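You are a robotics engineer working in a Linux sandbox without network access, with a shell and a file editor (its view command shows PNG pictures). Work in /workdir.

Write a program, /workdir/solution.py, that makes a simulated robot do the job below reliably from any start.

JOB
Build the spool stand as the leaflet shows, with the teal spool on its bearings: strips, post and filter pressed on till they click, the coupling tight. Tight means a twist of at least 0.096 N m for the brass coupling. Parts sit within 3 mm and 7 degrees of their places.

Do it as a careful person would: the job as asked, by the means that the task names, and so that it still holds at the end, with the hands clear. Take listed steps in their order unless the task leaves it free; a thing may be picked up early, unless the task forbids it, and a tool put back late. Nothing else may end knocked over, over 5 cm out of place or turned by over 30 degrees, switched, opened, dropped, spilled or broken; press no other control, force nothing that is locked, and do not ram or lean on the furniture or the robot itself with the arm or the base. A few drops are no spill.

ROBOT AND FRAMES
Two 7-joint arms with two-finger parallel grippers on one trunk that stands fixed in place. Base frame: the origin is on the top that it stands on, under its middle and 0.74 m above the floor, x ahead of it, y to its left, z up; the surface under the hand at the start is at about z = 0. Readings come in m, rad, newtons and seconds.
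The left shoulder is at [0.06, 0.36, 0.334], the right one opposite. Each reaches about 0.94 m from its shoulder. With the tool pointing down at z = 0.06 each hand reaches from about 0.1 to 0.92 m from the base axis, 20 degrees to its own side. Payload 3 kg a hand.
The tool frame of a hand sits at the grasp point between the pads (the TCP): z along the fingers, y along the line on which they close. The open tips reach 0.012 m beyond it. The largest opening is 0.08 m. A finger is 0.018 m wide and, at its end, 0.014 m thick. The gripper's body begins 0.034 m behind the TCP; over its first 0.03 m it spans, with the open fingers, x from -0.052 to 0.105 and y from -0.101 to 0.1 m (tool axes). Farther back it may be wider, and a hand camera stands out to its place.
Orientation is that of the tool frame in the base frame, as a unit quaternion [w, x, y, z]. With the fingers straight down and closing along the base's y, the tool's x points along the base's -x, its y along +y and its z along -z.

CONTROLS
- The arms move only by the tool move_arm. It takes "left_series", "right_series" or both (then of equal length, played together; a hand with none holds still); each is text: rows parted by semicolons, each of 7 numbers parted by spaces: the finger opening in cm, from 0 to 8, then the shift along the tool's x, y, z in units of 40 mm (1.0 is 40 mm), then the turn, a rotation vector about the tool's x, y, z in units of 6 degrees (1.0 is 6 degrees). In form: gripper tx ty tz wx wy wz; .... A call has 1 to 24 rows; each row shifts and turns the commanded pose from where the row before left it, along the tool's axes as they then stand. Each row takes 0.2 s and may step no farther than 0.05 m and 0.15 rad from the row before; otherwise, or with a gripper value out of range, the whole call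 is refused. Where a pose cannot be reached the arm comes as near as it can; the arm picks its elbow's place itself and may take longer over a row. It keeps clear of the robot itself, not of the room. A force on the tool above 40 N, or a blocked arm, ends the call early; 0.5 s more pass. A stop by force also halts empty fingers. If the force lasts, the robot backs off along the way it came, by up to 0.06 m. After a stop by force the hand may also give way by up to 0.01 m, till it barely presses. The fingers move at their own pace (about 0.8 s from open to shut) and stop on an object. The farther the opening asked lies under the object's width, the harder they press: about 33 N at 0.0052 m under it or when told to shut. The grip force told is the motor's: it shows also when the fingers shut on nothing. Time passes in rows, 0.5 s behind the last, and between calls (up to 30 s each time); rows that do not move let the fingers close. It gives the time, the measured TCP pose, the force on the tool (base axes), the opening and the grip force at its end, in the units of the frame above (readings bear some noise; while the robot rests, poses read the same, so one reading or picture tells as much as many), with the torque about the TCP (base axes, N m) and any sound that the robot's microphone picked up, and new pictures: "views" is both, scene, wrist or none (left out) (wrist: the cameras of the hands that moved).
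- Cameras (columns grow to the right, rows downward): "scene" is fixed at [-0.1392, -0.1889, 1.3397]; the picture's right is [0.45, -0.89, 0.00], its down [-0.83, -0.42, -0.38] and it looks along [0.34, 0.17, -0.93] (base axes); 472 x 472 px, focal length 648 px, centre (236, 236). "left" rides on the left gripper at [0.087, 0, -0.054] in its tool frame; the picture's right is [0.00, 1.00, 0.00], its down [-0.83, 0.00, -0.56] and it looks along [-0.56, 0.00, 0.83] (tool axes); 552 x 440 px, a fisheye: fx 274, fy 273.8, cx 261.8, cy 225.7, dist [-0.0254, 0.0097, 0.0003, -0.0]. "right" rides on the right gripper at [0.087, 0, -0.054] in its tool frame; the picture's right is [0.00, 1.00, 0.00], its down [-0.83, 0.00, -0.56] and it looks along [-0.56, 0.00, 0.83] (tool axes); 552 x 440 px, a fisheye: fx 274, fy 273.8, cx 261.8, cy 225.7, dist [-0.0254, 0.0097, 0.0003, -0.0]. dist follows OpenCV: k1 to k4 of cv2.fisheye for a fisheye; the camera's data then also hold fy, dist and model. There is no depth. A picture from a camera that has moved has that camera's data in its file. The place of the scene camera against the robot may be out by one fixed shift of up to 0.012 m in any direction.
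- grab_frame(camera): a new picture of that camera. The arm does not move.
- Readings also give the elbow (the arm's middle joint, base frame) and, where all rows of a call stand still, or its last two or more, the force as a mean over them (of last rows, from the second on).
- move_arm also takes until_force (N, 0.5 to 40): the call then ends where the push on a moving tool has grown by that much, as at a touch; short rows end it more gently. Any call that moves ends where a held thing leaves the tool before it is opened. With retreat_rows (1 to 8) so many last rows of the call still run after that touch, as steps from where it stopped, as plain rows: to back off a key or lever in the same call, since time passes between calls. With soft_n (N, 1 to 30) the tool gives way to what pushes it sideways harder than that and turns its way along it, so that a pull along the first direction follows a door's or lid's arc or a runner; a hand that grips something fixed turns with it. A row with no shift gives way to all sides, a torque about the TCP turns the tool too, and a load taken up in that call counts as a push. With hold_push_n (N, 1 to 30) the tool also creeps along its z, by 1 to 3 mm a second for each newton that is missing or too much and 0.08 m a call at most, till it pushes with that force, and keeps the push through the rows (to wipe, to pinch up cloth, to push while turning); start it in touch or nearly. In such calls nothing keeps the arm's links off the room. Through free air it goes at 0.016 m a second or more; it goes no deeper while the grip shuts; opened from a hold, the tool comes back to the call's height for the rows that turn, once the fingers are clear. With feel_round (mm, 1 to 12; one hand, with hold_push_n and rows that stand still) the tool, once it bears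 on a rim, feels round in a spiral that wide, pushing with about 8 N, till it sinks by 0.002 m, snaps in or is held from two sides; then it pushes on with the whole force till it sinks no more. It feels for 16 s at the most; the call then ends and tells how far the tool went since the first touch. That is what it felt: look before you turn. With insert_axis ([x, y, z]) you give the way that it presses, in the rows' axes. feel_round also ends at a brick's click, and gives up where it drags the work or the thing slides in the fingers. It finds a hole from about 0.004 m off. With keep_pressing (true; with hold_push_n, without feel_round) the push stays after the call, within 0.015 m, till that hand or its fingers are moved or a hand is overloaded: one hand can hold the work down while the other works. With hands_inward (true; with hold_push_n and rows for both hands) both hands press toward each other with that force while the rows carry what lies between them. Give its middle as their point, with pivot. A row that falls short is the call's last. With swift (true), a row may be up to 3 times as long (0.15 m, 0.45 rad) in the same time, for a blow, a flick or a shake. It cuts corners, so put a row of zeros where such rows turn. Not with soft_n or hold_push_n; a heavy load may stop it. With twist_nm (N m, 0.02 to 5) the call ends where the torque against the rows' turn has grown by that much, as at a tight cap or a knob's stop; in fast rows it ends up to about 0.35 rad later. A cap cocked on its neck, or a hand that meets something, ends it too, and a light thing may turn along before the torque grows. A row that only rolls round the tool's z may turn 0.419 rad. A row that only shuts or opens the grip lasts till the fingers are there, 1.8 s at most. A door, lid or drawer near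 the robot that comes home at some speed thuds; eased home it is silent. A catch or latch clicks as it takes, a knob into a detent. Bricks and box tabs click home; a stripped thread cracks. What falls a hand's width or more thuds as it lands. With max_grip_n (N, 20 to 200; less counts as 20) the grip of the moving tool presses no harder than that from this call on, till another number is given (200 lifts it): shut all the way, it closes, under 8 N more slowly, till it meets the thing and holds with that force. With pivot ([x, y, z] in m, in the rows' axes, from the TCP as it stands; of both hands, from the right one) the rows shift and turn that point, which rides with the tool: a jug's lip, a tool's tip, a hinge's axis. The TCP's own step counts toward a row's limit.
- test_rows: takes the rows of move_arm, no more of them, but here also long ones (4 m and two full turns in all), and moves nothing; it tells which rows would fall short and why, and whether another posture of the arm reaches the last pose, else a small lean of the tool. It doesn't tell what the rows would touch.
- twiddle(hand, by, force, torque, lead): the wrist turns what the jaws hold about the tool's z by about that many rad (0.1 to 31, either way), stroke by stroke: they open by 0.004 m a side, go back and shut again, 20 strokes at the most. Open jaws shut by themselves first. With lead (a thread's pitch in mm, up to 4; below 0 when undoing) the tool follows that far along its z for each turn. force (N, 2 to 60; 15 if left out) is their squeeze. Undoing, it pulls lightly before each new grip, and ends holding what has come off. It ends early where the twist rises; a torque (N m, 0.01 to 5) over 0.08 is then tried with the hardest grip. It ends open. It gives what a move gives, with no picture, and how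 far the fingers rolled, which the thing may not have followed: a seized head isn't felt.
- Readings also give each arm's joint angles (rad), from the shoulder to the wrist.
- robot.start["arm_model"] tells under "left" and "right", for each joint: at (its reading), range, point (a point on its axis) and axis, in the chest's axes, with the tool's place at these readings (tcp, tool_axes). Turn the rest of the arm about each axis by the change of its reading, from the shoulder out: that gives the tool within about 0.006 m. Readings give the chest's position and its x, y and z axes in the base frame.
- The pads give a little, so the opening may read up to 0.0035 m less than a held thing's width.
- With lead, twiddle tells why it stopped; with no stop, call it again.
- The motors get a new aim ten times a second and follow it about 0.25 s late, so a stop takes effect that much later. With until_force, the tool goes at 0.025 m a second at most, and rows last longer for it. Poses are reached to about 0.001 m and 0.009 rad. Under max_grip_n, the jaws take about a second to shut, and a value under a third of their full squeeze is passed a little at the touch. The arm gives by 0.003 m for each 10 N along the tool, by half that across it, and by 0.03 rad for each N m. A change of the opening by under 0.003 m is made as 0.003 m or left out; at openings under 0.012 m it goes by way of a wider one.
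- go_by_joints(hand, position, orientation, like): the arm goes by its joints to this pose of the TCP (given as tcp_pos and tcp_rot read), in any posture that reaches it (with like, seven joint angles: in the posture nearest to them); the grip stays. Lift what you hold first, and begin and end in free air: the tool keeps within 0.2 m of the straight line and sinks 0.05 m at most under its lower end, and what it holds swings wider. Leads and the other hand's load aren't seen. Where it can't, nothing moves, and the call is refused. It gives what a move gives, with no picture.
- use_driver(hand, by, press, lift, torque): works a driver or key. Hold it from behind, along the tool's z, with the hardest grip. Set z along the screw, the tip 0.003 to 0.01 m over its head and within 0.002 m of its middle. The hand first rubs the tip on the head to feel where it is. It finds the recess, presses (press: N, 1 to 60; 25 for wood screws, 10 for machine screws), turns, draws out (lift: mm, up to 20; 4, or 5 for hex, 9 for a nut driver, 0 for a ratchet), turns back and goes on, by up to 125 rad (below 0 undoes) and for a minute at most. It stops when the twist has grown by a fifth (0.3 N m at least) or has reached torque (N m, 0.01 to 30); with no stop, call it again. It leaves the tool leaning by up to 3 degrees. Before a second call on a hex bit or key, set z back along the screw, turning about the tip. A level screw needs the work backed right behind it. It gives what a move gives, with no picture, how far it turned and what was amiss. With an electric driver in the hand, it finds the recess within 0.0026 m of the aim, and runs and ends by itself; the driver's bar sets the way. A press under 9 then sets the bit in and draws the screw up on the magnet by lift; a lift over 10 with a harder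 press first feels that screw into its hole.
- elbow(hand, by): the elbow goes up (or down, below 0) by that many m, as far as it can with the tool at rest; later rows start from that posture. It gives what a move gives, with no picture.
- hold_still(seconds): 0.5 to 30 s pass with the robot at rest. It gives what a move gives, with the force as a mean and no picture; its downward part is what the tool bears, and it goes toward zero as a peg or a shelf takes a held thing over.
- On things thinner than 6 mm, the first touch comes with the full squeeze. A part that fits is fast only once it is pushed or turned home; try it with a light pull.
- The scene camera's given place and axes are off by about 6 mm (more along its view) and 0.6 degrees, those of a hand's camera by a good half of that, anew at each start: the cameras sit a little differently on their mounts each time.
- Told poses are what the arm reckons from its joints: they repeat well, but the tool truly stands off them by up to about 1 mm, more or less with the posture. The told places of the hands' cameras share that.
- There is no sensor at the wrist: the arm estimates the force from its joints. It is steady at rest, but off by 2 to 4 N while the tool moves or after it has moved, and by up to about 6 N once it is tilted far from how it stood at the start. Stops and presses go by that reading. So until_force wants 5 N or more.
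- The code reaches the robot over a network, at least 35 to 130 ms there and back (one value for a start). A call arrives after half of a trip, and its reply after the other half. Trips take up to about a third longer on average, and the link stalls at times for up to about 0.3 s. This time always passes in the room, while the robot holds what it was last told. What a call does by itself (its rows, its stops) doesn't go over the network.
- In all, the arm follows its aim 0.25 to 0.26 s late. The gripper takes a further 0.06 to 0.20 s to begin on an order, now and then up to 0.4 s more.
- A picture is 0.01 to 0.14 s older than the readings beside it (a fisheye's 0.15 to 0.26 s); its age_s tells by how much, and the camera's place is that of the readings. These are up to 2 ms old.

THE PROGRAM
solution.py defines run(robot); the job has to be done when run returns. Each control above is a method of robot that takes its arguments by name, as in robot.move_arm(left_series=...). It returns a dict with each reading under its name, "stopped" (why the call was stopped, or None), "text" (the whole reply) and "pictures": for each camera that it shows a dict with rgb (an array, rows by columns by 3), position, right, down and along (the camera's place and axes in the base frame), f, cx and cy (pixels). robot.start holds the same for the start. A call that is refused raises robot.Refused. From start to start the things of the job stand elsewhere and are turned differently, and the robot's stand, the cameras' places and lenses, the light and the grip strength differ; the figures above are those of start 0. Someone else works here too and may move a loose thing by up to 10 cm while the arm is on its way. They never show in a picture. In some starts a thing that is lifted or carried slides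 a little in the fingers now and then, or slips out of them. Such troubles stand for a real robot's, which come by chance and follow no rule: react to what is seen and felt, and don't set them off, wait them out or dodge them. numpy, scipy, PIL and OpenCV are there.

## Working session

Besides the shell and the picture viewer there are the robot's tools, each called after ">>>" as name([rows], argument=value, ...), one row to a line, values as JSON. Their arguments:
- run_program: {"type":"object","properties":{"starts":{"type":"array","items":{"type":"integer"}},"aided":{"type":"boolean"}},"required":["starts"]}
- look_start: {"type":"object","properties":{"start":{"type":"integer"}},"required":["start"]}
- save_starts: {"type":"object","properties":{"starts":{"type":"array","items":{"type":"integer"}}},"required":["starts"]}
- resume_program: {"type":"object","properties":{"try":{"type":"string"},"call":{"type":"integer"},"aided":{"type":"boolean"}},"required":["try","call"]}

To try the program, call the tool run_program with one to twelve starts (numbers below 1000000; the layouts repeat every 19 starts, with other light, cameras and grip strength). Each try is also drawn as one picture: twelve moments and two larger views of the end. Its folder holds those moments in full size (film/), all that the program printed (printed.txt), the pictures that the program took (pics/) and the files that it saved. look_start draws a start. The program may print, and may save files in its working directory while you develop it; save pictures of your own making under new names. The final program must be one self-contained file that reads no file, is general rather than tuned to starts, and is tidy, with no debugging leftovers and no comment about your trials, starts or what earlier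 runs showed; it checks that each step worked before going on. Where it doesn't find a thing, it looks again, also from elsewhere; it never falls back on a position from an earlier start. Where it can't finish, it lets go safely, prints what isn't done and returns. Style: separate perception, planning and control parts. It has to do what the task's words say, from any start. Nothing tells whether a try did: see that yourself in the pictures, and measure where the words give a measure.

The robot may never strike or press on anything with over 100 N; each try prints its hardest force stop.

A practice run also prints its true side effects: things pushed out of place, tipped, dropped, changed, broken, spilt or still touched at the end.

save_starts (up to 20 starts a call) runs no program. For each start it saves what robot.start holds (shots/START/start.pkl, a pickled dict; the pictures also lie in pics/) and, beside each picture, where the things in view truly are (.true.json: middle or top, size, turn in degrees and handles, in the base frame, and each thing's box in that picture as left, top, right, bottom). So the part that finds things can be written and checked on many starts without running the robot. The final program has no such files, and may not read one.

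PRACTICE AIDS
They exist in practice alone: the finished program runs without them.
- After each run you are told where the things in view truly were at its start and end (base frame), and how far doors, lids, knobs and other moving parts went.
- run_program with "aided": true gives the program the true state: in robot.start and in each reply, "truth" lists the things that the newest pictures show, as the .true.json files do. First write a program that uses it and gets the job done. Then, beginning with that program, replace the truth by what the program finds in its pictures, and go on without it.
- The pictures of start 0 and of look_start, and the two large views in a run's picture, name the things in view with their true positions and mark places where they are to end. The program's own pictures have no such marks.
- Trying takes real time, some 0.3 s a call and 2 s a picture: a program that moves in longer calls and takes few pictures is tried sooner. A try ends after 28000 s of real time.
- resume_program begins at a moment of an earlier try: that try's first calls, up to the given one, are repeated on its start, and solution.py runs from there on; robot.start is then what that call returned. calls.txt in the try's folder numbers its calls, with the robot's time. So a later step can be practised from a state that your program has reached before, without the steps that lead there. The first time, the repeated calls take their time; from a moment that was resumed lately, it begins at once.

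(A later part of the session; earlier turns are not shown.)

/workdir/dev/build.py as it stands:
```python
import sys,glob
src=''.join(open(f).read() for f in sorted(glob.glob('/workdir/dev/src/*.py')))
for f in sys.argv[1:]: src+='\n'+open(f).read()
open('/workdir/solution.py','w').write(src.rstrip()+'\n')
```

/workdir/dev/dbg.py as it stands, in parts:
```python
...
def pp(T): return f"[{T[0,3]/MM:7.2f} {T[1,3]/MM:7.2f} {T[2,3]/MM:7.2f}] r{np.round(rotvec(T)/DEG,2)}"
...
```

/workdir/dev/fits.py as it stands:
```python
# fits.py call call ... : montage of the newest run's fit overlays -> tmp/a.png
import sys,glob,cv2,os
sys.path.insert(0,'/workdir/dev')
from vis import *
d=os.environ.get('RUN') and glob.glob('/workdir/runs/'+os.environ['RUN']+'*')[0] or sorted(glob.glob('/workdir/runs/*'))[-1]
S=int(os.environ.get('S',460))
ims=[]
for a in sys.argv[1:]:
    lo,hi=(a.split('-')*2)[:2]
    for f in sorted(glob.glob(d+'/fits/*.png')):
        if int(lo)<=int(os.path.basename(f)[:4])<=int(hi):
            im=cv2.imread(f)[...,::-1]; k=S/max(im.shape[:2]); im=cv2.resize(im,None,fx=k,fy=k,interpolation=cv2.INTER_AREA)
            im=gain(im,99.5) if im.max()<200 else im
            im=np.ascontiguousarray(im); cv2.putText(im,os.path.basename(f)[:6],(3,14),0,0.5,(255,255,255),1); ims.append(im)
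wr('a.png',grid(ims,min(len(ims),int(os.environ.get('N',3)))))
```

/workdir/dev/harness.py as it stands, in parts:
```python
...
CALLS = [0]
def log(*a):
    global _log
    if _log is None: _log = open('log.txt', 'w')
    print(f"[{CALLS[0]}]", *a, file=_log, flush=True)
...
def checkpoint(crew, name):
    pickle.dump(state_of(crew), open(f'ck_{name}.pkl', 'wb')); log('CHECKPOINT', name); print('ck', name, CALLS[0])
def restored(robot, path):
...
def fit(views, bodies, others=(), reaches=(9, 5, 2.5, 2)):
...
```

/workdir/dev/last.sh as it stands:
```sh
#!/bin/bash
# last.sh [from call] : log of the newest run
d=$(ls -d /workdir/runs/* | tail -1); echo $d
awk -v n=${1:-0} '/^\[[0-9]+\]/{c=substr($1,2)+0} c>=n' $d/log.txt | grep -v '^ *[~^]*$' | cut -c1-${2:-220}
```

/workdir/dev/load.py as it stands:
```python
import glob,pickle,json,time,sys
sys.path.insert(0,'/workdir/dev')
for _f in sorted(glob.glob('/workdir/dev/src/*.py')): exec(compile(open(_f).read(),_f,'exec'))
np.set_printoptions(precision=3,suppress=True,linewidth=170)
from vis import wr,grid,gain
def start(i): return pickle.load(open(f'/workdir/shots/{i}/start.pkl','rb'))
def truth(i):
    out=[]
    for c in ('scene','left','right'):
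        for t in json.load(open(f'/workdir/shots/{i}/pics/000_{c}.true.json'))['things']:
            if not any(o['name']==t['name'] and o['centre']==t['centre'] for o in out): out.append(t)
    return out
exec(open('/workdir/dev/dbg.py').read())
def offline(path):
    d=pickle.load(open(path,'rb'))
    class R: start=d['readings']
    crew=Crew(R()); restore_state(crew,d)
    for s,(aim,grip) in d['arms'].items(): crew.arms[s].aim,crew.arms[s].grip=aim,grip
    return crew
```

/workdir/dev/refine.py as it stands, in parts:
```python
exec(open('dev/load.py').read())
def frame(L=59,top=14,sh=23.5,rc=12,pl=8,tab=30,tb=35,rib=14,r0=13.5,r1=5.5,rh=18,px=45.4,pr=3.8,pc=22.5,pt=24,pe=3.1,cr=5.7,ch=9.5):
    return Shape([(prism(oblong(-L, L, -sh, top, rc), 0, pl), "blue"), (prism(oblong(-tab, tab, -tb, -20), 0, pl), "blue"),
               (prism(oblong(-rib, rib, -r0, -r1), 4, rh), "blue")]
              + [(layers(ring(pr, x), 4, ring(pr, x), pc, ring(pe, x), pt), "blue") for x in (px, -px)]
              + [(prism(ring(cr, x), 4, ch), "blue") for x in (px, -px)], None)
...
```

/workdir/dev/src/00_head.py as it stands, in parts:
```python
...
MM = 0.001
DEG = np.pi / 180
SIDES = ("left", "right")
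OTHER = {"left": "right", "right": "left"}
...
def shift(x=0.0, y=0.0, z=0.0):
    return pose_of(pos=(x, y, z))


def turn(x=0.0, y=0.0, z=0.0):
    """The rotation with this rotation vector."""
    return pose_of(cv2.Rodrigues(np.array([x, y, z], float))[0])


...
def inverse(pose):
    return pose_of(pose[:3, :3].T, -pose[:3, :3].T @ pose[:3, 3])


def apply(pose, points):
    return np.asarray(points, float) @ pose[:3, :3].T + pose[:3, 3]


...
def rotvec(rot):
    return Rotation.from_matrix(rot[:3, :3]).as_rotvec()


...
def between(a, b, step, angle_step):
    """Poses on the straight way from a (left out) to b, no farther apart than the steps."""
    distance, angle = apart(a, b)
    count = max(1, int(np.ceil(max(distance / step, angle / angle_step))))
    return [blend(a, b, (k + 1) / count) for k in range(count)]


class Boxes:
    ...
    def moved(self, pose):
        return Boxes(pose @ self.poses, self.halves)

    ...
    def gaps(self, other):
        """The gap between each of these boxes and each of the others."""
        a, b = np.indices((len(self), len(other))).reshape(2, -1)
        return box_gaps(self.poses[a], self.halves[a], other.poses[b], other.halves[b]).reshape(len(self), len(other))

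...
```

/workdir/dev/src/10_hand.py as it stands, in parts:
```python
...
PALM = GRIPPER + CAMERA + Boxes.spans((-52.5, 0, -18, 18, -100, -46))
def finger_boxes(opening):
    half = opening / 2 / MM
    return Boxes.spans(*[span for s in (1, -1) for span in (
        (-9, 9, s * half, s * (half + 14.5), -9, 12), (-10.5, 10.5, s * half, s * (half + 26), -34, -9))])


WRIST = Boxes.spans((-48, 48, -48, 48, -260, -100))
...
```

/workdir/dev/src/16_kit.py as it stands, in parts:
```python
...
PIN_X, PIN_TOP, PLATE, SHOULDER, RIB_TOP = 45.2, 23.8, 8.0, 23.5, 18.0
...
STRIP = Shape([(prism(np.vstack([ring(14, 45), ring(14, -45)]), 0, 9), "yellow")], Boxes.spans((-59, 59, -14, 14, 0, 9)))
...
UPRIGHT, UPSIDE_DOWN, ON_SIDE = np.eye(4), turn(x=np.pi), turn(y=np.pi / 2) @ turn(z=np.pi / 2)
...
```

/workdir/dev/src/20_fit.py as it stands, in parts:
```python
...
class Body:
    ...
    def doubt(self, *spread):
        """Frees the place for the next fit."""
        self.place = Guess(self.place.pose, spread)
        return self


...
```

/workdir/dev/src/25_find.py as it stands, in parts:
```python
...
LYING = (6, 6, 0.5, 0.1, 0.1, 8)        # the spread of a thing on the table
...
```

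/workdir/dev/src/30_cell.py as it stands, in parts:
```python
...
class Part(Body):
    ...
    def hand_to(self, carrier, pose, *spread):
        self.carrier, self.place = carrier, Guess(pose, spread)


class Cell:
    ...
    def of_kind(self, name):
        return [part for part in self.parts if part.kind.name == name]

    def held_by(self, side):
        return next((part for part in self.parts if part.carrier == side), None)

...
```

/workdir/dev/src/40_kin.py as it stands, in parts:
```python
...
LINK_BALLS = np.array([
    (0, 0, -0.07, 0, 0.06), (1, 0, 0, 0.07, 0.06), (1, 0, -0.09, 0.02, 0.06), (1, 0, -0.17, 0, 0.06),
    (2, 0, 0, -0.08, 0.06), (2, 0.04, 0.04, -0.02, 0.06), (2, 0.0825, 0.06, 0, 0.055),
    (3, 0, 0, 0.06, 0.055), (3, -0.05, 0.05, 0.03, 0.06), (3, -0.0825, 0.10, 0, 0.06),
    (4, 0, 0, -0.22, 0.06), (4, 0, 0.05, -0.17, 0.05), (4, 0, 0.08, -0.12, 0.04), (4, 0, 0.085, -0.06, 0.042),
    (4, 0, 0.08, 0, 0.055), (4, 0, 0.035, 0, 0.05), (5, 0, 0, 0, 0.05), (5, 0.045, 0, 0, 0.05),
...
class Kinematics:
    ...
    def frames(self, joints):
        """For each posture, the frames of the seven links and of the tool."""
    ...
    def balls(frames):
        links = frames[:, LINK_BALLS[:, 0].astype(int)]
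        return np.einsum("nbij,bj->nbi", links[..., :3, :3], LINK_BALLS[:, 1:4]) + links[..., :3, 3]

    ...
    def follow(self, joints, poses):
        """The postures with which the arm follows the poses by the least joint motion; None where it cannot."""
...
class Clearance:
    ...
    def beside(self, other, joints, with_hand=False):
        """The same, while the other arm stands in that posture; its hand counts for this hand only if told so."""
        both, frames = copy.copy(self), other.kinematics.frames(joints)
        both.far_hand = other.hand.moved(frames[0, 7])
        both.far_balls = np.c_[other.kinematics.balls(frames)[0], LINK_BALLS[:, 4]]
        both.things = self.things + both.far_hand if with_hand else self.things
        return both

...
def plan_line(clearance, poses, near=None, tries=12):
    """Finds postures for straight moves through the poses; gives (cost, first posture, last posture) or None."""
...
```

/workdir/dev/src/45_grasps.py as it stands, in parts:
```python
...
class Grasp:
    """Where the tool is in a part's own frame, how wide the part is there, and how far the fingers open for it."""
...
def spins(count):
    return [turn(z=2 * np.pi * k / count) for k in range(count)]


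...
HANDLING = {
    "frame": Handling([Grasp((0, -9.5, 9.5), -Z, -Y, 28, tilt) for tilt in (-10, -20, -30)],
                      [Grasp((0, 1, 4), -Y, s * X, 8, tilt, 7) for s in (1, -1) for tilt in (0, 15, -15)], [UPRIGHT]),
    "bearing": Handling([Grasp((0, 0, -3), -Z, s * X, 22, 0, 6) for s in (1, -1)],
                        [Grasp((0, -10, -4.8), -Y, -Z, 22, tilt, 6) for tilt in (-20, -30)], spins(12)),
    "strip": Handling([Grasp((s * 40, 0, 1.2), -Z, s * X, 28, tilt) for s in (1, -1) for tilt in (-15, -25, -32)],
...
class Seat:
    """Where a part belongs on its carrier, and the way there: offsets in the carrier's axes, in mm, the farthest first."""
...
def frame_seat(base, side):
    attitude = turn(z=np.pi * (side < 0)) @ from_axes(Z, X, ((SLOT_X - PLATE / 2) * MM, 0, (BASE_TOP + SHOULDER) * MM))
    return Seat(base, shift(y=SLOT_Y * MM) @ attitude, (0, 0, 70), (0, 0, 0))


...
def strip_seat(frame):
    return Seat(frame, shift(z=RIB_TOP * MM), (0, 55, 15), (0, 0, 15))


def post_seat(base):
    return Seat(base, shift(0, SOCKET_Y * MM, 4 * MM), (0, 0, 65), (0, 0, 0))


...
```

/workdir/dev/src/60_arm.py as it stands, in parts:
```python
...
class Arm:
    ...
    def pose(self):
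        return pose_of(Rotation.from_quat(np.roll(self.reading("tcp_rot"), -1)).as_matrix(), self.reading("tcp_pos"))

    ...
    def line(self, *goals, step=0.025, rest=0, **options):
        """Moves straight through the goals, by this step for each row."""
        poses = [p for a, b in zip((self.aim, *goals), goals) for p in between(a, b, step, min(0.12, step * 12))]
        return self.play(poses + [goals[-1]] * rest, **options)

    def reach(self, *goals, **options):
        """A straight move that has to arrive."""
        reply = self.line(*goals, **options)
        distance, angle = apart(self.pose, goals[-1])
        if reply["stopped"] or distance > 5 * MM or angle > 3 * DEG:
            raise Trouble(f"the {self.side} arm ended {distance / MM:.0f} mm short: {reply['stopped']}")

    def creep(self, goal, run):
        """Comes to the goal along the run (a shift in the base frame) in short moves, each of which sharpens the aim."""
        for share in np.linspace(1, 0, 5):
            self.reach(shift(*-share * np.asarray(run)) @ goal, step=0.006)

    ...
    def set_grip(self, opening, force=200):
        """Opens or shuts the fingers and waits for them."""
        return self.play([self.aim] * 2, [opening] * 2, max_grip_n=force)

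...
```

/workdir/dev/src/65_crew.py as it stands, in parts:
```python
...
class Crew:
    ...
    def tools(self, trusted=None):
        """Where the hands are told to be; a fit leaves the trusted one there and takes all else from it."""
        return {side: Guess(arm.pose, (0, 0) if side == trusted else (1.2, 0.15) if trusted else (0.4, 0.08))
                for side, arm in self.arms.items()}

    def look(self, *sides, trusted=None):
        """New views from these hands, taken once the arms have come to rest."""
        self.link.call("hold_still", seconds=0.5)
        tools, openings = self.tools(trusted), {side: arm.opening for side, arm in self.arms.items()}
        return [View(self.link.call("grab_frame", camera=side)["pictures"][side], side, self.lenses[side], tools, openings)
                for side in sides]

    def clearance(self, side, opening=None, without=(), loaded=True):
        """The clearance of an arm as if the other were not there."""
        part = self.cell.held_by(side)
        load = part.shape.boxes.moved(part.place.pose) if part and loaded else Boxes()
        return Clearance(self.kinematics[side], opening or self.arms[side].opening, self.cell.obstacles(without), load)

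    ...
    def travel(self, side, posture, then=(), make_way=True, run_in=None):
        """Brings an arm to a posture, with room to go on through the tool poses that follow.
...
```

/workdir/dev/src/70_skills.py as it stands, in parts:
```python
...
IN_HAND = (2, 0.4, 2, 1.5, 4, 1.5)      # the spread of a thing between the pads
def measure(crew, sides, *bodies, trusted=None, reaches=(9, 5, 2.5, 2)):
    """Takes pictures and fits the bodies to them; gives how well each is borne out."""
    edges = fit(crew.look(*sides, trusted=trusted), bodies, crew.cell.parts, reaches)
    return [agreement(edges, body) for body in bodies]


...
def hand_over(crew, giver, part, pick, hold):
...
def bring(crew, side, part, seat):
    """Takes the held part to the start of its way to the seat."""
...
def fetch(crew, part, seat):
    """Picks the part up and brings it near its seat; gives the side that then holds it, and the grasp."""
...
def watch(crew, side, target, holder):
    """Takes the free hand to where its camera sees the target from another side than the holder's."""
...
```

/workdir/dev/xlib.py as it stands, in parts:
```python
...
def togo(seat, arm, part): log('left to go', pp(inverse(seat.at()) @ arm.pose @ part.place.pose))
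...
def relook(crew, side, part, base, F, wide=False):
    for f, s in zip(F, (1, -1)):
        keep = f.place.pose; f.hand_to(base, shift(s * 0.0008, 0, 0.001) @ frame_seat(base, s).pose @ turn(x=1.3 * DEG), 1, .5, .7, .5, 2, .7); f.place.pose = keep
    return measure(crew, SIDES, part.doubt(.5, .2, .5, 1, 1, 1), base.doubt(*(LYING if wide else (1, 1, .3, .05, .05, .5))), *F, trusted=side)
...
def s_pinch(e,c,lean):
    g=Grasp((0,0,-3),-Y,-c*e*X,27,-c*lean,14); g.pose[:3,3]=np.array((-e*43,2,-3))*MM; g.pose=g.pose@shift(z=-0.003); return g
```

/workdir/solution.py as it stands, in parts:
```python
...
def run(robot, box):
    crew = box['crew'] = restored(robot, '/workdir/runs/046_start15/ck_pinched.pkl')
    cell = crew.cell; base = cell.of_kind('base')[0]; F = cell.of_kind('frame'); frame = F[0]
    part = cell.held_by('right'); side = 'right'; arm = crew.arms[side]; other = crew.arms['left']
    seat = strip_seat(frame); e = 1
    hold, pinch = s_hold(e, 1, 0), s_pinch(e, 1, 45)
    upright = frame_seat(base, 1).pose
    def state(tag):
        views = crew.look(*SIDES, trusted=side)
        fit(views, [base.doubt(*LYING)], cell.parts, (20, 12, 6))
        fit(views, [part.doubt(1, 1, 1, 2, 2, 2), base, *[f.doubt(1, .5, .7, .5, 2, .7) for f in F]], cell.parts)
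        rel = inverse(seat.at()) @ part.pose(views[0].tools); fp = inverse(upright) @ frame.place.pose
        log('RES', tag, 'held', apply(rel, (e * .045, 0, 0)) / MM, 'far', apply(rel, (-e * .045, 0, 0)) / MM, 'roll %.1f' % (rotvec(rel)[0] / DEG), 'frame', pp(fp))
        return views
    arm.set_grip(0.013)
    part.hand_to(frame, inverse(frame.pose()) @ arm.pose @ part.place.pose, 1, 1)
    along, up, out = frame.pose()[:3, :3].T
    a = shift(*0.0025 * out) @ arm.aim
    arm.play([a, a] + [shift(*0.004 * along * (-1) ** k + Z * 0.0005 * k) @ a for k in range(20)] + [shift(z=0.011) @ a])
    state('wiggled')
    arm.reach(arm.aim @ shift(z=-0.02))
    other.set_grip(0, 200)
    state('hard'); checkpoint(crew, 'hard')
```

View /workdir/tmp/a.png

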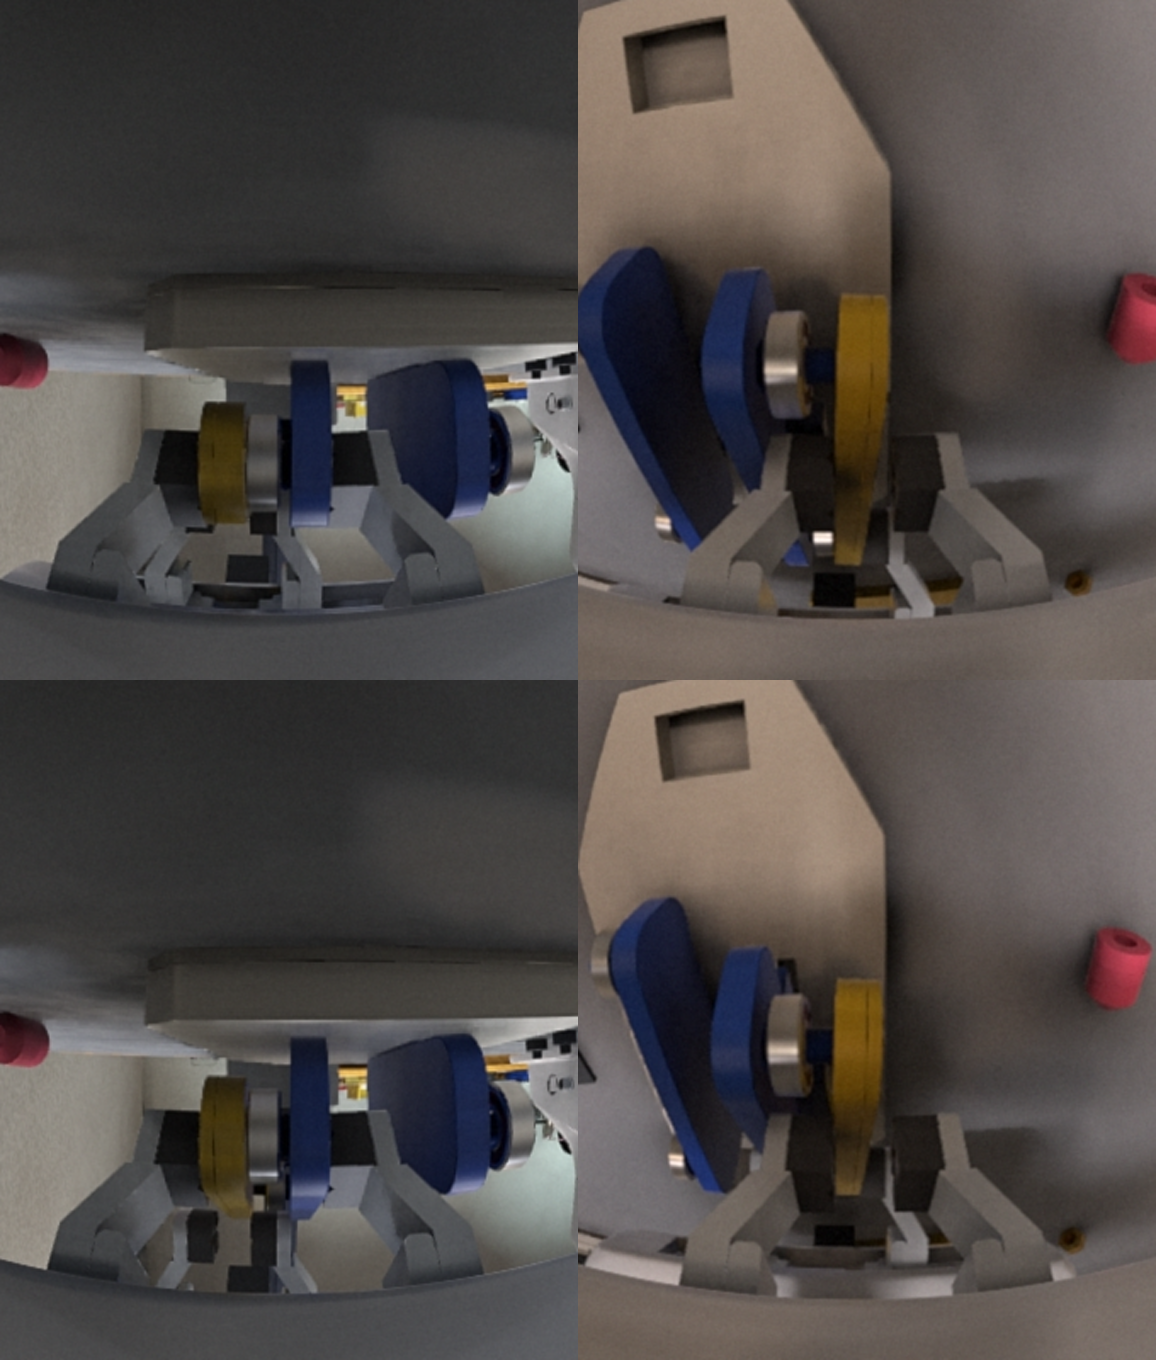

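```bash
cd /workdir
cat >> dev/xlib.py <<'E'
def s_hold(e,c,lean,x=42): return Grasp((e*x,6.5,4.5),-Y,c*e*X,9,-c*(lean+6.5),7)
def raised(e,deg=6.5): return shift(-e*PIN_X*MM)@turn(z=e*deg*DEG)@shift(e*PIN_X*MM)
E
cat > dev/x1.py <<'E'
@guarded
def run(robot, box):
    crew = box['crew'] = restored(robot, '/workdir/runs/022_start15/ck_spicked.pkl'); CALLS[0] = 453
    cell = crew.cell; base = cell.of_kind('base')[0]; F = cell.of_kind('frame'); frame = F[0]
    for f, s in zip(F, (1, -1)): f.hand_to(base, frame_seat(base, s).pose, 0, 0)
    part = cell.held_by('left'); side = 'right'; arm = crew.arms[side]; other = crew.arms['left']
    home = strip_seat(F[0]); e = 1
    seat = Seat(frame, home.pose @ raised(e), *home.way / MM)
    tool = inverse(part.place.pose)
    sym = [s for s in spins(2) if (s @ tool)[0, 3] * e < 0][0]
    hold, pinch = s_hold(e, 1, 0), s_pinch(e, 1, 30)
    part.hand_to('left', inverse(sym @ tool), *IN_HAND)
    pick = Grasp((0, 0, 0), -Z, X, 28); pick.pose = sym @ tool
    hand_over(crew, 'left', part, pick, hold)
    HANDLING['strip'].symmetries = [UPRIGHT]
    bring(crew, side, part, seat)
    at = lambda y, z: seat.at((0, y * MM, z * MM)) @ inverse(part.place.pose)
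    measure(crew, [side], base.doubt(*LYING), trusted=side)
    arm.reach(at(20, 14), step=0.012); measure(crew, [side], base.doubt(*LYING), trusted=side)
    arm.reach(at(0, 12), step=0.012)
    other.set_grip(pinch.opening)
    T = home.at() @ shift(z=0.004) @ pinch.pose
    cl = crew.clearance('left', without=[*F, *cell.of_kind('bearing')]).beside(crew.clearance(side), arm.joints)
    plan = plan_line(cl, [T @ shift(z=-0.05), T])
    crew.travel('left', plan[1], make_way=False, run_in=-0.06 * T[:3, 2])
    other.reach(T @ shift(z=-0.035))
    relook(crew, side, part, base, F)
    checkpoint(crew, 'watched')
    finish(crew, e, hold, pinch)
def finish(crew, e, hold, pinch):
    cell = crew.cell; base = cell.of_kind('base')[0]; F = cell.of_kind('frame'); frame = F[0]
    part = cell.held_by('right'); side = 'right'; arm = crew.arms[side]; other = crew.arms['left']
    seat = strip_seat(frame)
    upright = frame_seat(base, 1).pose
    def state(tag):
        views = crew.look(*SIDES, trusted=side)
        fit(views, [base.doubt(*LYING)], cell.parts, (20, 12, 6))
        fit(views, [part.doubt(1, 1, 1, 2, 2, 2), base, *[f.doubt(1, .5, .7, .5, 2, .7) for f in F]], cell.parts)
        rel = inverse(seat.at()) @ part.pose(views[0].tools); fp = inverse(upright) @ frame.place.pose
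        log('RES', tag, 'held', apply(rel, (e * .045, 0, 0)) / MM, 'far', apply(rel, (-e * .045, 0, 0)) / MM, 'roll %.1f' % (rotvec(rel)[0] / DEG), 'frame', pp(fp))
        return views
    views = state('pre')
    fix = views[0].tools['left'].pose @ inverse(other.pose)
    fp = inverse(upright) @ frame.place.pose; lean = rotvec(fp)[0] / DEG
    tip = apply(fp, (0, 0, PIN_TOP * MM))
    level = base.pose() @ upright @ shift(tip[0], tip[1] + 0.276 * MM * (lean - 0.3), RIB_TOP * MM)
    at = lambda z: level @ shift(z=z * MM) @ raised(e) @ inverse(part.place.pose)
    arm.creep(at(6.5), -0.004 * level[:3, 2])
    T = inverse(fix) @ level @ shift(z=0.004) @ pinch.pose
    other.reach(T @ shift(z=-0.03)); other.reach(T, step=0.004, until_force=8)
    other.set_grip(0, 20)
    base.place.pose = base.place.pose @ shift(0.003)
    state('pinched'); checkpoint(crew, 'pinched')
    part.hand_to(frame, inverse(frame.pose()) @ arm.pose @ part.place.pose, 1, 1)
    arm.set_grip(0.013)
    arm.reach(shift(z=0.012) @ arm.aim, step=0.004)
    state('opened')
    U = base.pose() @ upright
    G = lambda y, z: U @ Grasp((e * 32, y, z), -Y, e * X, 9).pose
    arm.reach(G(27, 15)); arm.line(G(12, 15), step=0.002, until_force=6)
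    part.place.pose = seat.pose @ shift(z=0.002)
    state('down')
    arm.reach(G(22, 15), step=0.005); arm.set_grip(0.041)
    state('up')
    arm.reach(G(22, 17)); arm.reach(G(-3, 17), step=0.004, until_force=8)
    arm.set_grip(0)
    state('hard'); checkpoint(crew, 'hard')
E
python3 dev/build.py dev/harness.py dev/xlib.py dev/x1.py
```

```text
(no output)
```

>>> resume_program(try="022_start15", call=453)

```text
start 15: the program ran to its end; ended at 622 s after 62 calls; force stops 0; side effects: rs cheek is still touched; rs side is still touched; picture: runs/048_start15/film.png
truly, at the start (base frame, m): white stand base middle [0.246, 0.004, 0.007], turned 96.0 degrees; blue side frame middle [0.435, -0.091, 0.012], turned -44.0 degrees; blue side frame middle [0.308, 0.157, 0.012], turned -87.0 degrees; ball bearing middle [0.189, -0.129, 0.015], turned -73.0 degrees; ball bearing middle [0.229, -0.117, 0.015], turned -73.0 degrees; ball bearing middle [0.27, -0.105, 0.015], turned -73.0 degrees; ball bearing middle [0.31, -0.093, 0.015], turned -73.0 degrees; teal filament spool middle [0.333, -0.261, 0.084], turned -10.0 degrees; yellow cover strip middle [0.381, 0.131, 0.005], turned -88.0 degrees; yellow cover strip middle [0.467, 0.1, 0.005], turned -76.0 degrees; blue guide post middle [0.238, 0.302, 0.01], turned -96.0 degrees; brass coupling middle [0.461, 0.241, 0.009], turned 46.0 degrees; pink dust filter middle [0.23, 0.144, 0.011], turned 8.0 degrees; leaflet middle [0.62, -0.055, 0.133], turned -91.0 degrees; blue radio module middle [0.425, -0.395, 0.007], turned -90.0 degrees; green motor driver middle [0.415, -0.45, 0.011], turned -90.0 degrees
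truly, at the end (base frame, m): white stand base middle [0.247, 0.006, 0.007], turned 100.0 degrees; blue side frame middle [0.278, -0.014, 0.027], turned 10.0 degrees; blue side frame middle [0.269, 0.035, 0.027], turned -171.0 degrees; ball bearing middle [0.323, -0.012, 0.037], turned -175.0 degrees; ball bearing middle [0.234, -0.024, 0.037], turned -175.0 degrees; ball bearing middle [0.224, 0.03, 0.038], turned 8.0 degrees; ball bearing middle [0.313, 0.044, 0.038], turned -172.0 degrees; teal filament spool middle [0.333, -0.261, 0.084], turned -10.0 degrees; yellow cover strip middle [0.267, 0.048, 0.043], turned -174.0 degrees; yellow cover strip middle [0.467, 0.1, 0.005], turned -76.0 degrees; blue guide post middle [0.238, 0.302, 0.01], turned -96.0 degrees; brass coupling middle [0.461, 0.241, 0.009], turned 46.0 degrees; pink dust filter middle [0.23, 0.144, 0.011], turned 8.0 degrees; grey bearing holder middle [0.249, -0.111, 0.008], turned -73.0 degrees; grey spool chock middle [0.333, -0.261, 0.011], turned -100.0 degrees; leaflet middle [0.62, -0.055, 0.133], turned -91.0 degrees
ck watched 495
ck pinched 509
failed: the right arm ended 14 mm short: None
ck fail 515
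```

```bash
cd /workdir; bash dev/last.sh 496 | grep -v -E '   fit|tools';  N=4 S=400 python3 dev/fits.py 505-560
```

```text
/workdir/runs/048_start15
[498] RES pre held [44.977 10.627  9.917] far [-44.347  -0.318  11.122] roll -1.8 frame [  -0.09    1.07    1.26] r[ 2.35 -0.07 -0.1 ]
[499]   t=602.3 move r [227.1  48.4  67.5] F [-0.8 -0.5  1.9] w8.3 g38   
[500]   t=603.4 move r [226.2  47.4  66.2] F [ 0.1 -1.5  0.7] w8.3 g38   
[501]   t=604.1 move r [227.6  47.2  66.1] F [-0.6 -0.4  0.8] w8.3 g39   
[502]   t=605.0 move r [226.9  45.1  66.7] F [-1.3 -0.9  1.5] w8.3 g38   
[503]   t=605.8 move r [227.   44.   66.7] F [-0.4 -0.7  1.9] w8.3 g38   
[504]   t=606.5 move l [326.   44.8  67.5] F [0.1 2.2 0.8] w40.3 g0   
[505]   t=609.9 move l [311.7  43.6  42.5] F [-0.6  0.7  0.9] w40.3 g0 {'until_force': 8}  
[506]   t=615.8 move l [312.3  43.3  42.7] F [1.7 1.1 0.5] w27.0 g17 {'max_grip_n': 20}  
[509] RES pinched held [44.252  9.654  5.589] far [-45.007  -0.438   0.025] roll -0.5 frame [  -0.14    1.29    0.14] r[ 0.21 -0.13  0.01]
[509] CHECKPOINT pinched
[510]   t=618.6 move r [227.4  43.9  66.7] F [-0.4 -1.   1.6] w13.3 g0 {'max_grip_n': 200}  
[511]   t=619.8 move r [227.3  44.3  78.6] F [-1.1 -0.2  0.8] w13.3 g0   
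[514] RES opened held [44.349  9.536  5.643] far [-44.874  -0.783  -0.08 ] roll -1.1 frame [  -0.04    1.16    0.17] r[ 0.37 -0.48 -0.03]
[515]   t=622.3 move r [228.4  43.9  78.5] F [-2.1  1.6  1. ] w13.3 g0    right hand out of reach, approached as far as the arm can: row 1 (row 1: the arm would meet the other arm; short by 0.014 m and 0.052 rad)
[515] Traceback (most recent call last):
  File "solution.py", line 1662, in run
    body(robot, box)
  File "solution.py", line 1779, in run
    finish(crew, e, hold, pinch)
  File "solution.py", line 1810, in finish
    arm.reach(G(27, 15)); arm.line(G(12, 15), step=0.002, until_force=6)
  File "solution.py", line 1314, in reach
    raise Trouble(f"the {self.side} arm ended {distance / MM:.0f} mm short: {reply['stopped']}")
<run_path>.Trouble: the right arm ended 14 mm short: None
[515] CHECKPOINT fail
```

```bash
cd /workdir; cat > dev/t1.py <<'E'
exec(open('dev/load.py').read())
def rep(crew,delta=np.eye(4),side='right'):
    H={}; B={}
    for s,a in crew.arms.items():
        q=a.joints
        if s==side: q=a.kinematics.follow(q,between(a.pose,delta(a.pose) if callable(delta) else a.pose,0.01,0.1))[-1]
        fr=a.kinematics.frames(q); H[s]=(PALM+WRIST+finger_boxes(a.opening)).moved(fr[0,7]); B[s]=a.kinematics.balls(fr)[0]
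    g=H['left'].gaps(H['right']); p=np.linalg.norm(B['left'][:,None]-B['right'],axis=-1)-LINK_BALLS[:,4:]-LINK_BALLS[:,4]
    print('hand gap %.1f'%(g.min()/MM),np.unravel_index(g.argmin(),g.shape),'balls %.1f'%(p.min()/MM),np.unravel_index(p.argmin(),p.shape), 'wrist gap %.1f'%(g[6,6]/MM))
rep(offline('runs/046_start15/ck_pinched.pkl'))
rep(offline('runs/048_start15/ck_pinched.pkl'))
c=offline('runs/048_start15/ck_fail.pkl'); rep(c)
F=c.cell.of_kind('frame'); base=c.cell.of_kind('base')[0]
rep(c,lambda T: base.pose()@frame_seat(base,1).pose@Grasp((32,27,15),-Y,X,9).pose)
E
python3 dev/t1.py
```

```text
hand gap 8.2 (np.int64(5), np.int64(5)) balls 54.9 (np.int64(16), np.int64(19)) wrist gap 53.6
hand gap 10.4 (np.int64(5), np.int64(5)) balls 18.5 (np.int64(16), np.int64(19)) wrist gap 45.7
hand gap 14.1 (np.int64(5), np.int64(5)) balls 17.5 (np.int64(16), np.int64(19)) wrist gap 49.4
hand gap 6.1 (np.int64(5), np.int64(5)) balls 12.7 (np.int64(16), np.int64(19)) wrist gap 39.8
```

```bash
cd /workdir; python3 - <<'E'
s=open('dev/x1.py').read()
a=s.index("@guarded"); b=s.index("def finish")
s='''@guarded
def run(robot, box):
    crew = box['crew'] = restored(robot, '/workdir/runs/048_start15/ck_fail.pkl')
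    finish(crew, 1, None, None)
'''+s[b:]
s=s.replace("part = cell.held_by('right');","part = [p for p in cell.of_kind('strip') if p.carrier is frame][0];")
a=s.index("    views = state('pre')"); b=s.index("    U = base.pose()")
s=s[:a]+s[b:]
s=s.replace("Grasp((e * 32, y, z), -Y, e * X, 9)","Grasp((e * 38, y, z), -Y, e * X, 9, -12)")
open('dev/x2.py','w').write(s)
E
python3 dev/build.py dev/harness.py dev/xlib.py dev/x2.py
```

```text
(no output)
```

>>> resume_program(try="048_start15", call=515)

```text
start 15: the program ran to its end; ended at 642 s after 16 calls; force stops 0; side effects: rs cheek is still touched; rs side is still touched; picture: runs/049_start15/film.png
truly, at the start (base frame, m): white stand base middle [0.246, 0.004, 0.007], turned 96.0 degrees; blue side frame middle [0.435, -0.091, 0.012], turned -44.0 degrees; blue side frame middle [0.308, 0.157, 0.012], turned -87.0 degrees; ball bearing middle [0.189, -0.129, 0.015], turned -73.0 degrees; ball bearing middle [0.229, -0.117, 0.015], turned -73.0 degrees; ball bearing middle [0.27, -0.105, 0.015], turned -73.0 degrees; ball bearing middle [0.31, -0.093, 0.015], turned -73.0 degrees; teal filament spool middle [0.333, -0.261, 0.084], turned -10.0 degrees; yellow cover strip middle [0.381, 0.131, 0.005], turned -88.0 degrees; yellow cover strip middle [0.467, 0.1, 0.005], turned -76.0 degrees; blue guide post middle [0.238, 0.302, 0.01], turned -96.0 degrees; brass coupling middle [0.461, 0.241, 0.009], turned 46.0 degrees; pink dust filter middle [0.23, 0.144, 0.011], turned 8.0 degrees; leaflet middle [0.62, -0.055, 0.133], turned -91.0 degrees; blue radio module middle [0.425, -0.395, 0.007], turned -90.0 degrees; green motor driver middle [0.415, -0.45, 0.011], turned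 -90.0 degrees
truly, at the end (base frame, m): white stand base middle [0.247, 0.008, 0.007], turned 98.0 degrees; blue side frame middle [0.276, -0.013, 0.027], turned 8.0 degrees; blue side frame middle [0.269, 0.036, 0.027], turned -172.0 degrees; ball bearing middle [0.321, -0.012, 0.037], turned -176.0 degrees; ball bearing middle [0.232, -0.023, 0.037], turned -177.0 degrees; ball bearing middle [0.224, 0.033, 0.037], turned 7.0 degrees; ball bearing middle [0.313, 0.044, 0.038], turned -172.0 degrees; teal filament spool middle [0.333, -0.261, 0.084], turned -10.0 degrees; yellow cover strip middle [0.267, 0.047, 0.038], turned -172.0 degrees; yellow cover strip middle [0.467, 0.1, 0.005], turned -76.0 degrees; blue guide post middle [0.238, 0.302, 0.01], turned -96.0 degrees; pink dust filter middle [0.23, 0.144, 0.011], turned 8.0 degrees; grey bearing holder middle [0.249, -0.111, 0.008], turned -73.0 degrees; grey spool chock middle [0.333, -0.261, 0.011], turned -100.0 degrees; leaflet middle [0.62, -0.055, 0.133], turned -91.0 degrees; purple motor driver middle [0.315, -0.395, 0.011], turned -90.0 degrees
ck hard 531
```

```bash
cd /workdir; bash dev/last.sh 496 | grep -v -E '   fit|tools';  N=4 S=400 python3 dev/fits.py 505-560
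```

```text
/workdir/runs/049_start15
[516]   t=623.6 move r [227.7  31.2  77.8] F [-2.1  1.7  2.3] w13.3 g0   
[517]   t=626.1 move r [227.3  30.9  65.7] F [-2.6  0.1  1.7] w13.3 g0 {'until_force': 6}  stopped in row 8 (right hand): the force on the tool changed by as much as was asked; the commanded pose now lies on the row's li
[520] RES down held [45.912  0.501  3.261] far [-44.075  -0.315   2.002] roll -0.6 frame [   0.16    1.34    0.11] r[ 0.64 -0.44  0.07]
[521]   t=628.8 move r [228.6  31.   72.6] F [-1.6  0.2  0.7] w13.3 g0   
[522]   t=630.2 move r [228.6  31.1  72.6] F [-1.7  0.   0.8] w41.4 g0 {'max_grip_n': 200}  
[525] RES up held [45.986  0.027  3.107] far [-43.98   -0.367   0.641] roll -1.9 frame [   0.19    1.26    0.08] r[ 0.57 -0.45 -0.06]
[526]   t=632.7 move r [227.7  33.3  72.6] F [-1.8  0.9  1.1] w41.4 g0   
[527]   t=634.7 move r [227.8  33.8  48. ] F [-1.1 -0.8  2.1] w41.4 g0 {'until_force': 8}  
[528]   t=640.5 move r [227.8  32.8  48. ] F [-1.2 -2.7  0.9] w26.6 g38 {'max_grip_n': 200}   heard: snap
[531] RES hard held [45.897  0.402  1.806] far [-44.098  -0.285   1.089] roll -3.4 frame [   0.12    0.64   -0.47] r[-0.44  0.24 -0.03]
[531] CHECKPOINT hard
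```

```bash
cd /workdir; cp dev/x1.py dev/x_strip.py
cat > dev/x1.py <<'E'
@guarded
def run(robot, box):
    crew = box['crew'] = restored(robot, '/workdir/runs/049_start15/ck_hard.pkl')
    cell = crew.cell; base = cell.of_kind('base')[0]; F = cell.of_kind('frame')
    for s, a in crew.arms.items(): a.set_grip(0.036)
    for s, a in crew.arms.items(): a.reach(a.aim @ shift(z=-0.03), step=0.006); a.reach(a.aim @ shift(z=-0.04))
    for f, s in zip(F, (1, -1)): f.hand_to(base, frame_seat(base, s).pose, 0, 0)
    [p for p in cell.of_kind('strip') if p.carrier is F[0]][0].hand_to(F[0], strip_seat(F[0]).pose, 0, 0)
    part = cell.of_kind('post')[0]; seat = post_seat(base)
    side, hold = fetch(crew, part, seat); arm = crew.arms[side]
    checkpoint(crew, 'post_near')
    at = lambda z: seat.at((0, 0, z * MM)) @ inverse(part.place.pose)
    measure(crew, [side], part.doubt(*IN_HAND), base.doubt(*LYING), trusted=side)
    arm.reach(at(25)); measure(crew, [side], part.doubt(.5, .2, .5, 1, 1, 1), base.doubt(*LYING), trusted=side)
    log('watch', watch(crew, OTHER[side], seat.at((0, 0, 0.03))[:3, 3], side))
    measure(crew, SIDES, part.doubt(.5, .2, .5, 1, 1, 1), base.doubt(*LYING), trusted=side)
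    arm.creep(at(12), (0, 0, -0.008)); togo(seat, arm, part)
    checkpoint(crew, 'post_over')
    arm.line(at(-3), step=0.002, until_force=6); togo(seat, arm, part)
    arm.line(at(-12), step=0.002, until_force=30); togo(seat, arm, part)
    measure(crew, SIDES, part.doubt(.5, .2, 3, 1, 1, 1), base.doubt(*LYING), trusted=side); togo(seat, arm, part)
    checkpoint(crew, 'post_in')
E
python3 dev/build.py dev/harness.py dev/xlib.py dev/x1.py
```

```text
(no output)
```

>>> resume_program(try="049_start15", call=531)

```text
start 15: the program ran to its end; ended at 742 s after 81 calls; force stops 0; side effects: rs post is still touched; picture: runs/050_start15/film.png
truly, at the start (base frame, m): white stand base middle [0.246, 0.004, 0.007], turned 96.0 degrees; blue side frame middle [0.435, -0.091, 0.012], turned -44.0 degrees; blue side frame middle [0.308, 0.157, 0.012], turned -87.0 degrees; ball bearing middle [0.189, -0.129, 0.015], turned -73.0 degrees; ball bearing middle [0.229, -0.117, 0.015], turned -73.0 degrees; ball bearing middle [0.27, -0.105, 0.015], turned -73.0 degrees; ball bearing middle [0.31, -0.093, 0.015], turned -73.0 degrees; teal filament spool middle [0.333, -0.261, 0.084], turned -10.0 degrees; yellow cover strip middle [0.381, 0.131, 0.005], turned -88.0 degrees; yellow cover strip middle [0.467, 0.1, 0.005], turned -76.0 degrees; blue guide post middle [0.238, 0.302, 0.01], turned -96.0 degrees; brass coupling middle [0.461, 0.241, 0.009], turned 46.0 degrees; pink dust filter middle [0.23, 0.144, 0.011], turned 8.0 degrees; leaflet middle [0.62, -0.055, 0.133], turned -91.0 degrees; blue radio module middle [0.425, -0.395, 0.007], turned -90.0 degrees; green motor driver middle [0.415, -0.45, 0.011], turned -90.0 degrees
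truly, at the end (base frame, m): white stand base middle [0.246, 0.009, 0.007], turned 98.0 degrees; blue side frame middle [0.276, -0.012, 0.027], turned 8.0 degrees; blue side frame middle [0.269, 0.038, 0.027], turned -172.0 degrees; ball bearing middle [0.321, -0.011, 0.037], turned -177.0 degrees; ball bearing middle [0.232, -0.022, 0.037], turned -177.0 degrees; ball bearing middle [0.224, 0.035, 0.037], turned 2.0 degrees; ball bearing middle [0.313, 0.048, 0.037], turned -173.0 degrees; teal filament spool middle [0.333, -0.261, 0.084], turned -10.0 degrees; yellow cover strip middle [0.267, 0.049, 0.037], turned -172.0 degrees; yellow cover strip middle [0.467, 0.1, 0.005], turned -76.0 degrees; blue guide post middle [0.171, -0.001, 0.042], turned 99.0 degrees; brass coupling middle [0.461, 0.241, 0.009], turned 46.0 degrees; pink dust filter middle [0.23, 0.144, 0.011], turned 8.0 degrees; grey bearing holder middle [0.249, -0.111, 0.008], turned -73.0 degrees; grey spool chock middle [0.333, -0.261, 0.011], turned -100.0 degrees; leaflet middle [0.62, -0.055, 0.133], turned -91.0 degrees
ck post_near 588
ck post_over 607
ck post_in 612
```

```bash
cd /workdir; bash dev/last.sh 496 170 | grep -v -E 'go_b|tools' | tail -52;  N=4 S=400 python3 dev/fits.py 535-660
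```

```text
[536]   t=648.8 move r [221.4  32.   77.3] F [-1.5 -1.7  1.2] w36.4 g0   
[537]   t=649.8 move r [213.8  30.2 115.9] F [-0.7 -0.1  2.1] w36.4 g0   
[538]   t=651.0 move r [212.7  30.8 116. ] F [-0.4 -1.   1.6] w33.5 g0 {'max_grip_n': 200}  
[539]   t=652.2 move l [346.2  47.5 190.5] F [ 0.   0.4 -0.9] w36.4 g0   
[547]   t=666.6 move r [257.7 302.2  82.8] F [1.2 0.8 0.4] w33.5 g0   
[548]   t=667.4 move r [257.7 301.9  82.9] F [1.1 0.8 0.2] w33.5 g0   
[550]    fit post 0.89 n116 [-0.81 -1.47 -0.53]mm [ 0.   -0.02  0.17]deg
[551]   t=669.7 move r [257.4 300.6  42.4] F [ 0.6 -0.2  0.9] w33.5 g0   
[553]    fit post 0.94 n116 [-0.47 -0.08  0.06]mm [ 0.   -0.03 -0.03]deg
[554]   t=672.7 move r [255.8 300.3  17.6] F [ 1.7  2.5 -1.2] w33.5 g0 {'until_force': 10}  
[555]   t=673.9 move r [255.8 300.3  17.4] F [ 1.6  2.4 -1.1] w25.6 g38 {'max_grip_n': 200}  
[556]   t=675.3 move r [256.2 300.   37. ] F [ 2.1  1.3 -1.4] w25.6 g38   
[557]   t=676.4 move r [256.7 299.9  82.1] F [ 3.2  0.  -0.2] w25.6 g38   
[559]    fit post 0.85 n81 [-0.28  0.09  0.24]mm [ 0.05 -0.34 -0.18]deg
[560]   t=679.1 move l [518.8 148.4 441.4] F [ 1.4 -0.4 -1.5] w28.1 g0 {'max_grip_n': 200}  
[561]   t=680.5 move r [257.  299.3 189.7] F [ 0.4  3.1 -0.9] w25.6 g38   
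[570]   t=697.1 move l [ 326.  -130.3  279.3] F [ 3.3  0.5 -1.4] w28.1 g0   
[573]    fit post 0.86 n172 [ 1.99 -0.   -1.54]mm [0.59 0.15 0.36]deg
[574]   t=699.5 move l [ 352.6 -130.8  266.7] F [ 3.3  0.7 -1. ] w28.1 g0   
[577]    fit post 0.84 n179 [-0.05 -0.01  0.06]mm [-0.26  0.17 -0.28]deg
[578]   t=702.9 move l [ 378.9 -131.7  251.8] F [ 3.1 -0.2 -0.5] w28.1 g0 {'until_force': 10}  
[579]   t=704.1 move l [ 378.6 -131.8  251.8] F [ 2.9 -0.3 -0.5] w19.8 g38 {'max_grip_n': 200}  
[580]   t=705.3 move r [ 418.  -138.2  237.4] F [ 0.9  1.  -3.5] w38.5 g0 {'max_grip_n': 200}  
[581]   t=706.9 move r [ 433.4 -144.5  248.3] F [ 1.2  1.9 -3.2] w38.5 g0   
[582]   t=707.9 move r [ 461.1 -157.4  265.4] F [ 1.5  2.  -2.3] w38.5 g0   
[585]    fit post 0.92 n209 [ 0.56 -0.03 -1.06]mm [ 0.23 -0.05 -0.31]deg
[588]   t=715.9 move l [170.8  -2.8 131.6] F [ 0.2  1.1 -0.8] w19.8 g38   
[588] CHECKPOINT post_near
[590]    fit post 0.92 n104 [-0.12  0.11  0.37]mm [-0.08  0.46  0.05]deg
[590]    fit base 1.00 n128 [-0.36  0.65  0.08]mm [ 0.   -0.02 -0.11]deg
[591]   t=718.2 move l [170.6  -1.8  91.7] F [0.9 0.2 1. ] w19.8 g38   
[593]    fit post 0.93 n104 [0.11 0.03 0.02]mm [-0.06  0.08  0.07]deg
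[593]    fit base 0.96 n111 [ 0.03 -0.08 -0.11]mm [ 0.01 -0.01  0.04]deg
[599]   t=730.7 move r [317.8 -55.5 123.3] F [0.4 1.6 0.7] w38.5 g0   
[599] watch True
[602]    fit post 0.91 n184 [ 0.31  0.01 -0.53]mm [-0.04 -0.67  0.2 ]deg
[602]    fit base 0.98 n239 [ 0.04 -0.09 -0.34]mm [ 0.01 -0.01  0.01]deg
[603]   t=733.1 move l [170.6  -3.1  85.8] F [0.1 0.  0.7] w19.4 g38   
[604]   t=733.9 move l [170.6  -3.3  83.9] F [ 0.2 -0.5  0.8] w19.4 g38   
[605]   t=734.7 move l [170.7  -3.3  81.5] F [-0.1  0.3  0.8] w19.4 g38   
[606]   t=735.5 move l [170.8  -3.4  79.8] F [0.5 0.3 1. ] w19.4 g38   
[607]   t=736.3 move l [171.1  -2.3  77.7] F [0.2 0.4 0.4] w19.4 g38   
[607] left to go [   1.09   -0.07   11.85] r[ 0.25 -0.39  0.17]
[607] CHECKPOINT post_over
[608]   t=738.6 move l [171.4  -2.8  66.6] F [0.9 0.6 1.1] w19.4 g38 {'until_force': 6}  stopped in row 8 (left hand): the force on the tool changed by as much as was ask
[608] left to go [   0.01   -0.41    0.74] r[0.12 0.11 0.09]
[609]   t=740.8 move l [171.   -3.5  65.3] F [0.  0.5 1.9] w19.4 g38 {'until_force': 30}  stopped in row 7 (left hand): the force on the tool changed by as much as was as
[609] left to go [  -0.89    0.20   -0.56] r[0.22 0.34 0.09]
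[612]    fit post 0.88 n124 [ 0.04  0.01 -0.25]mm [ 0.04 -0.27 -0.04]deg
[612]    fit base 0.99 n202 [ 0.05 -0.17  0.31]mm [ 0.    0.01 -0.3 ]deg
[612] left to go [  -0.79    0.08   -0.53] r[0.25 0.61 0.43]
[612] CHECKPOINT post_in
```

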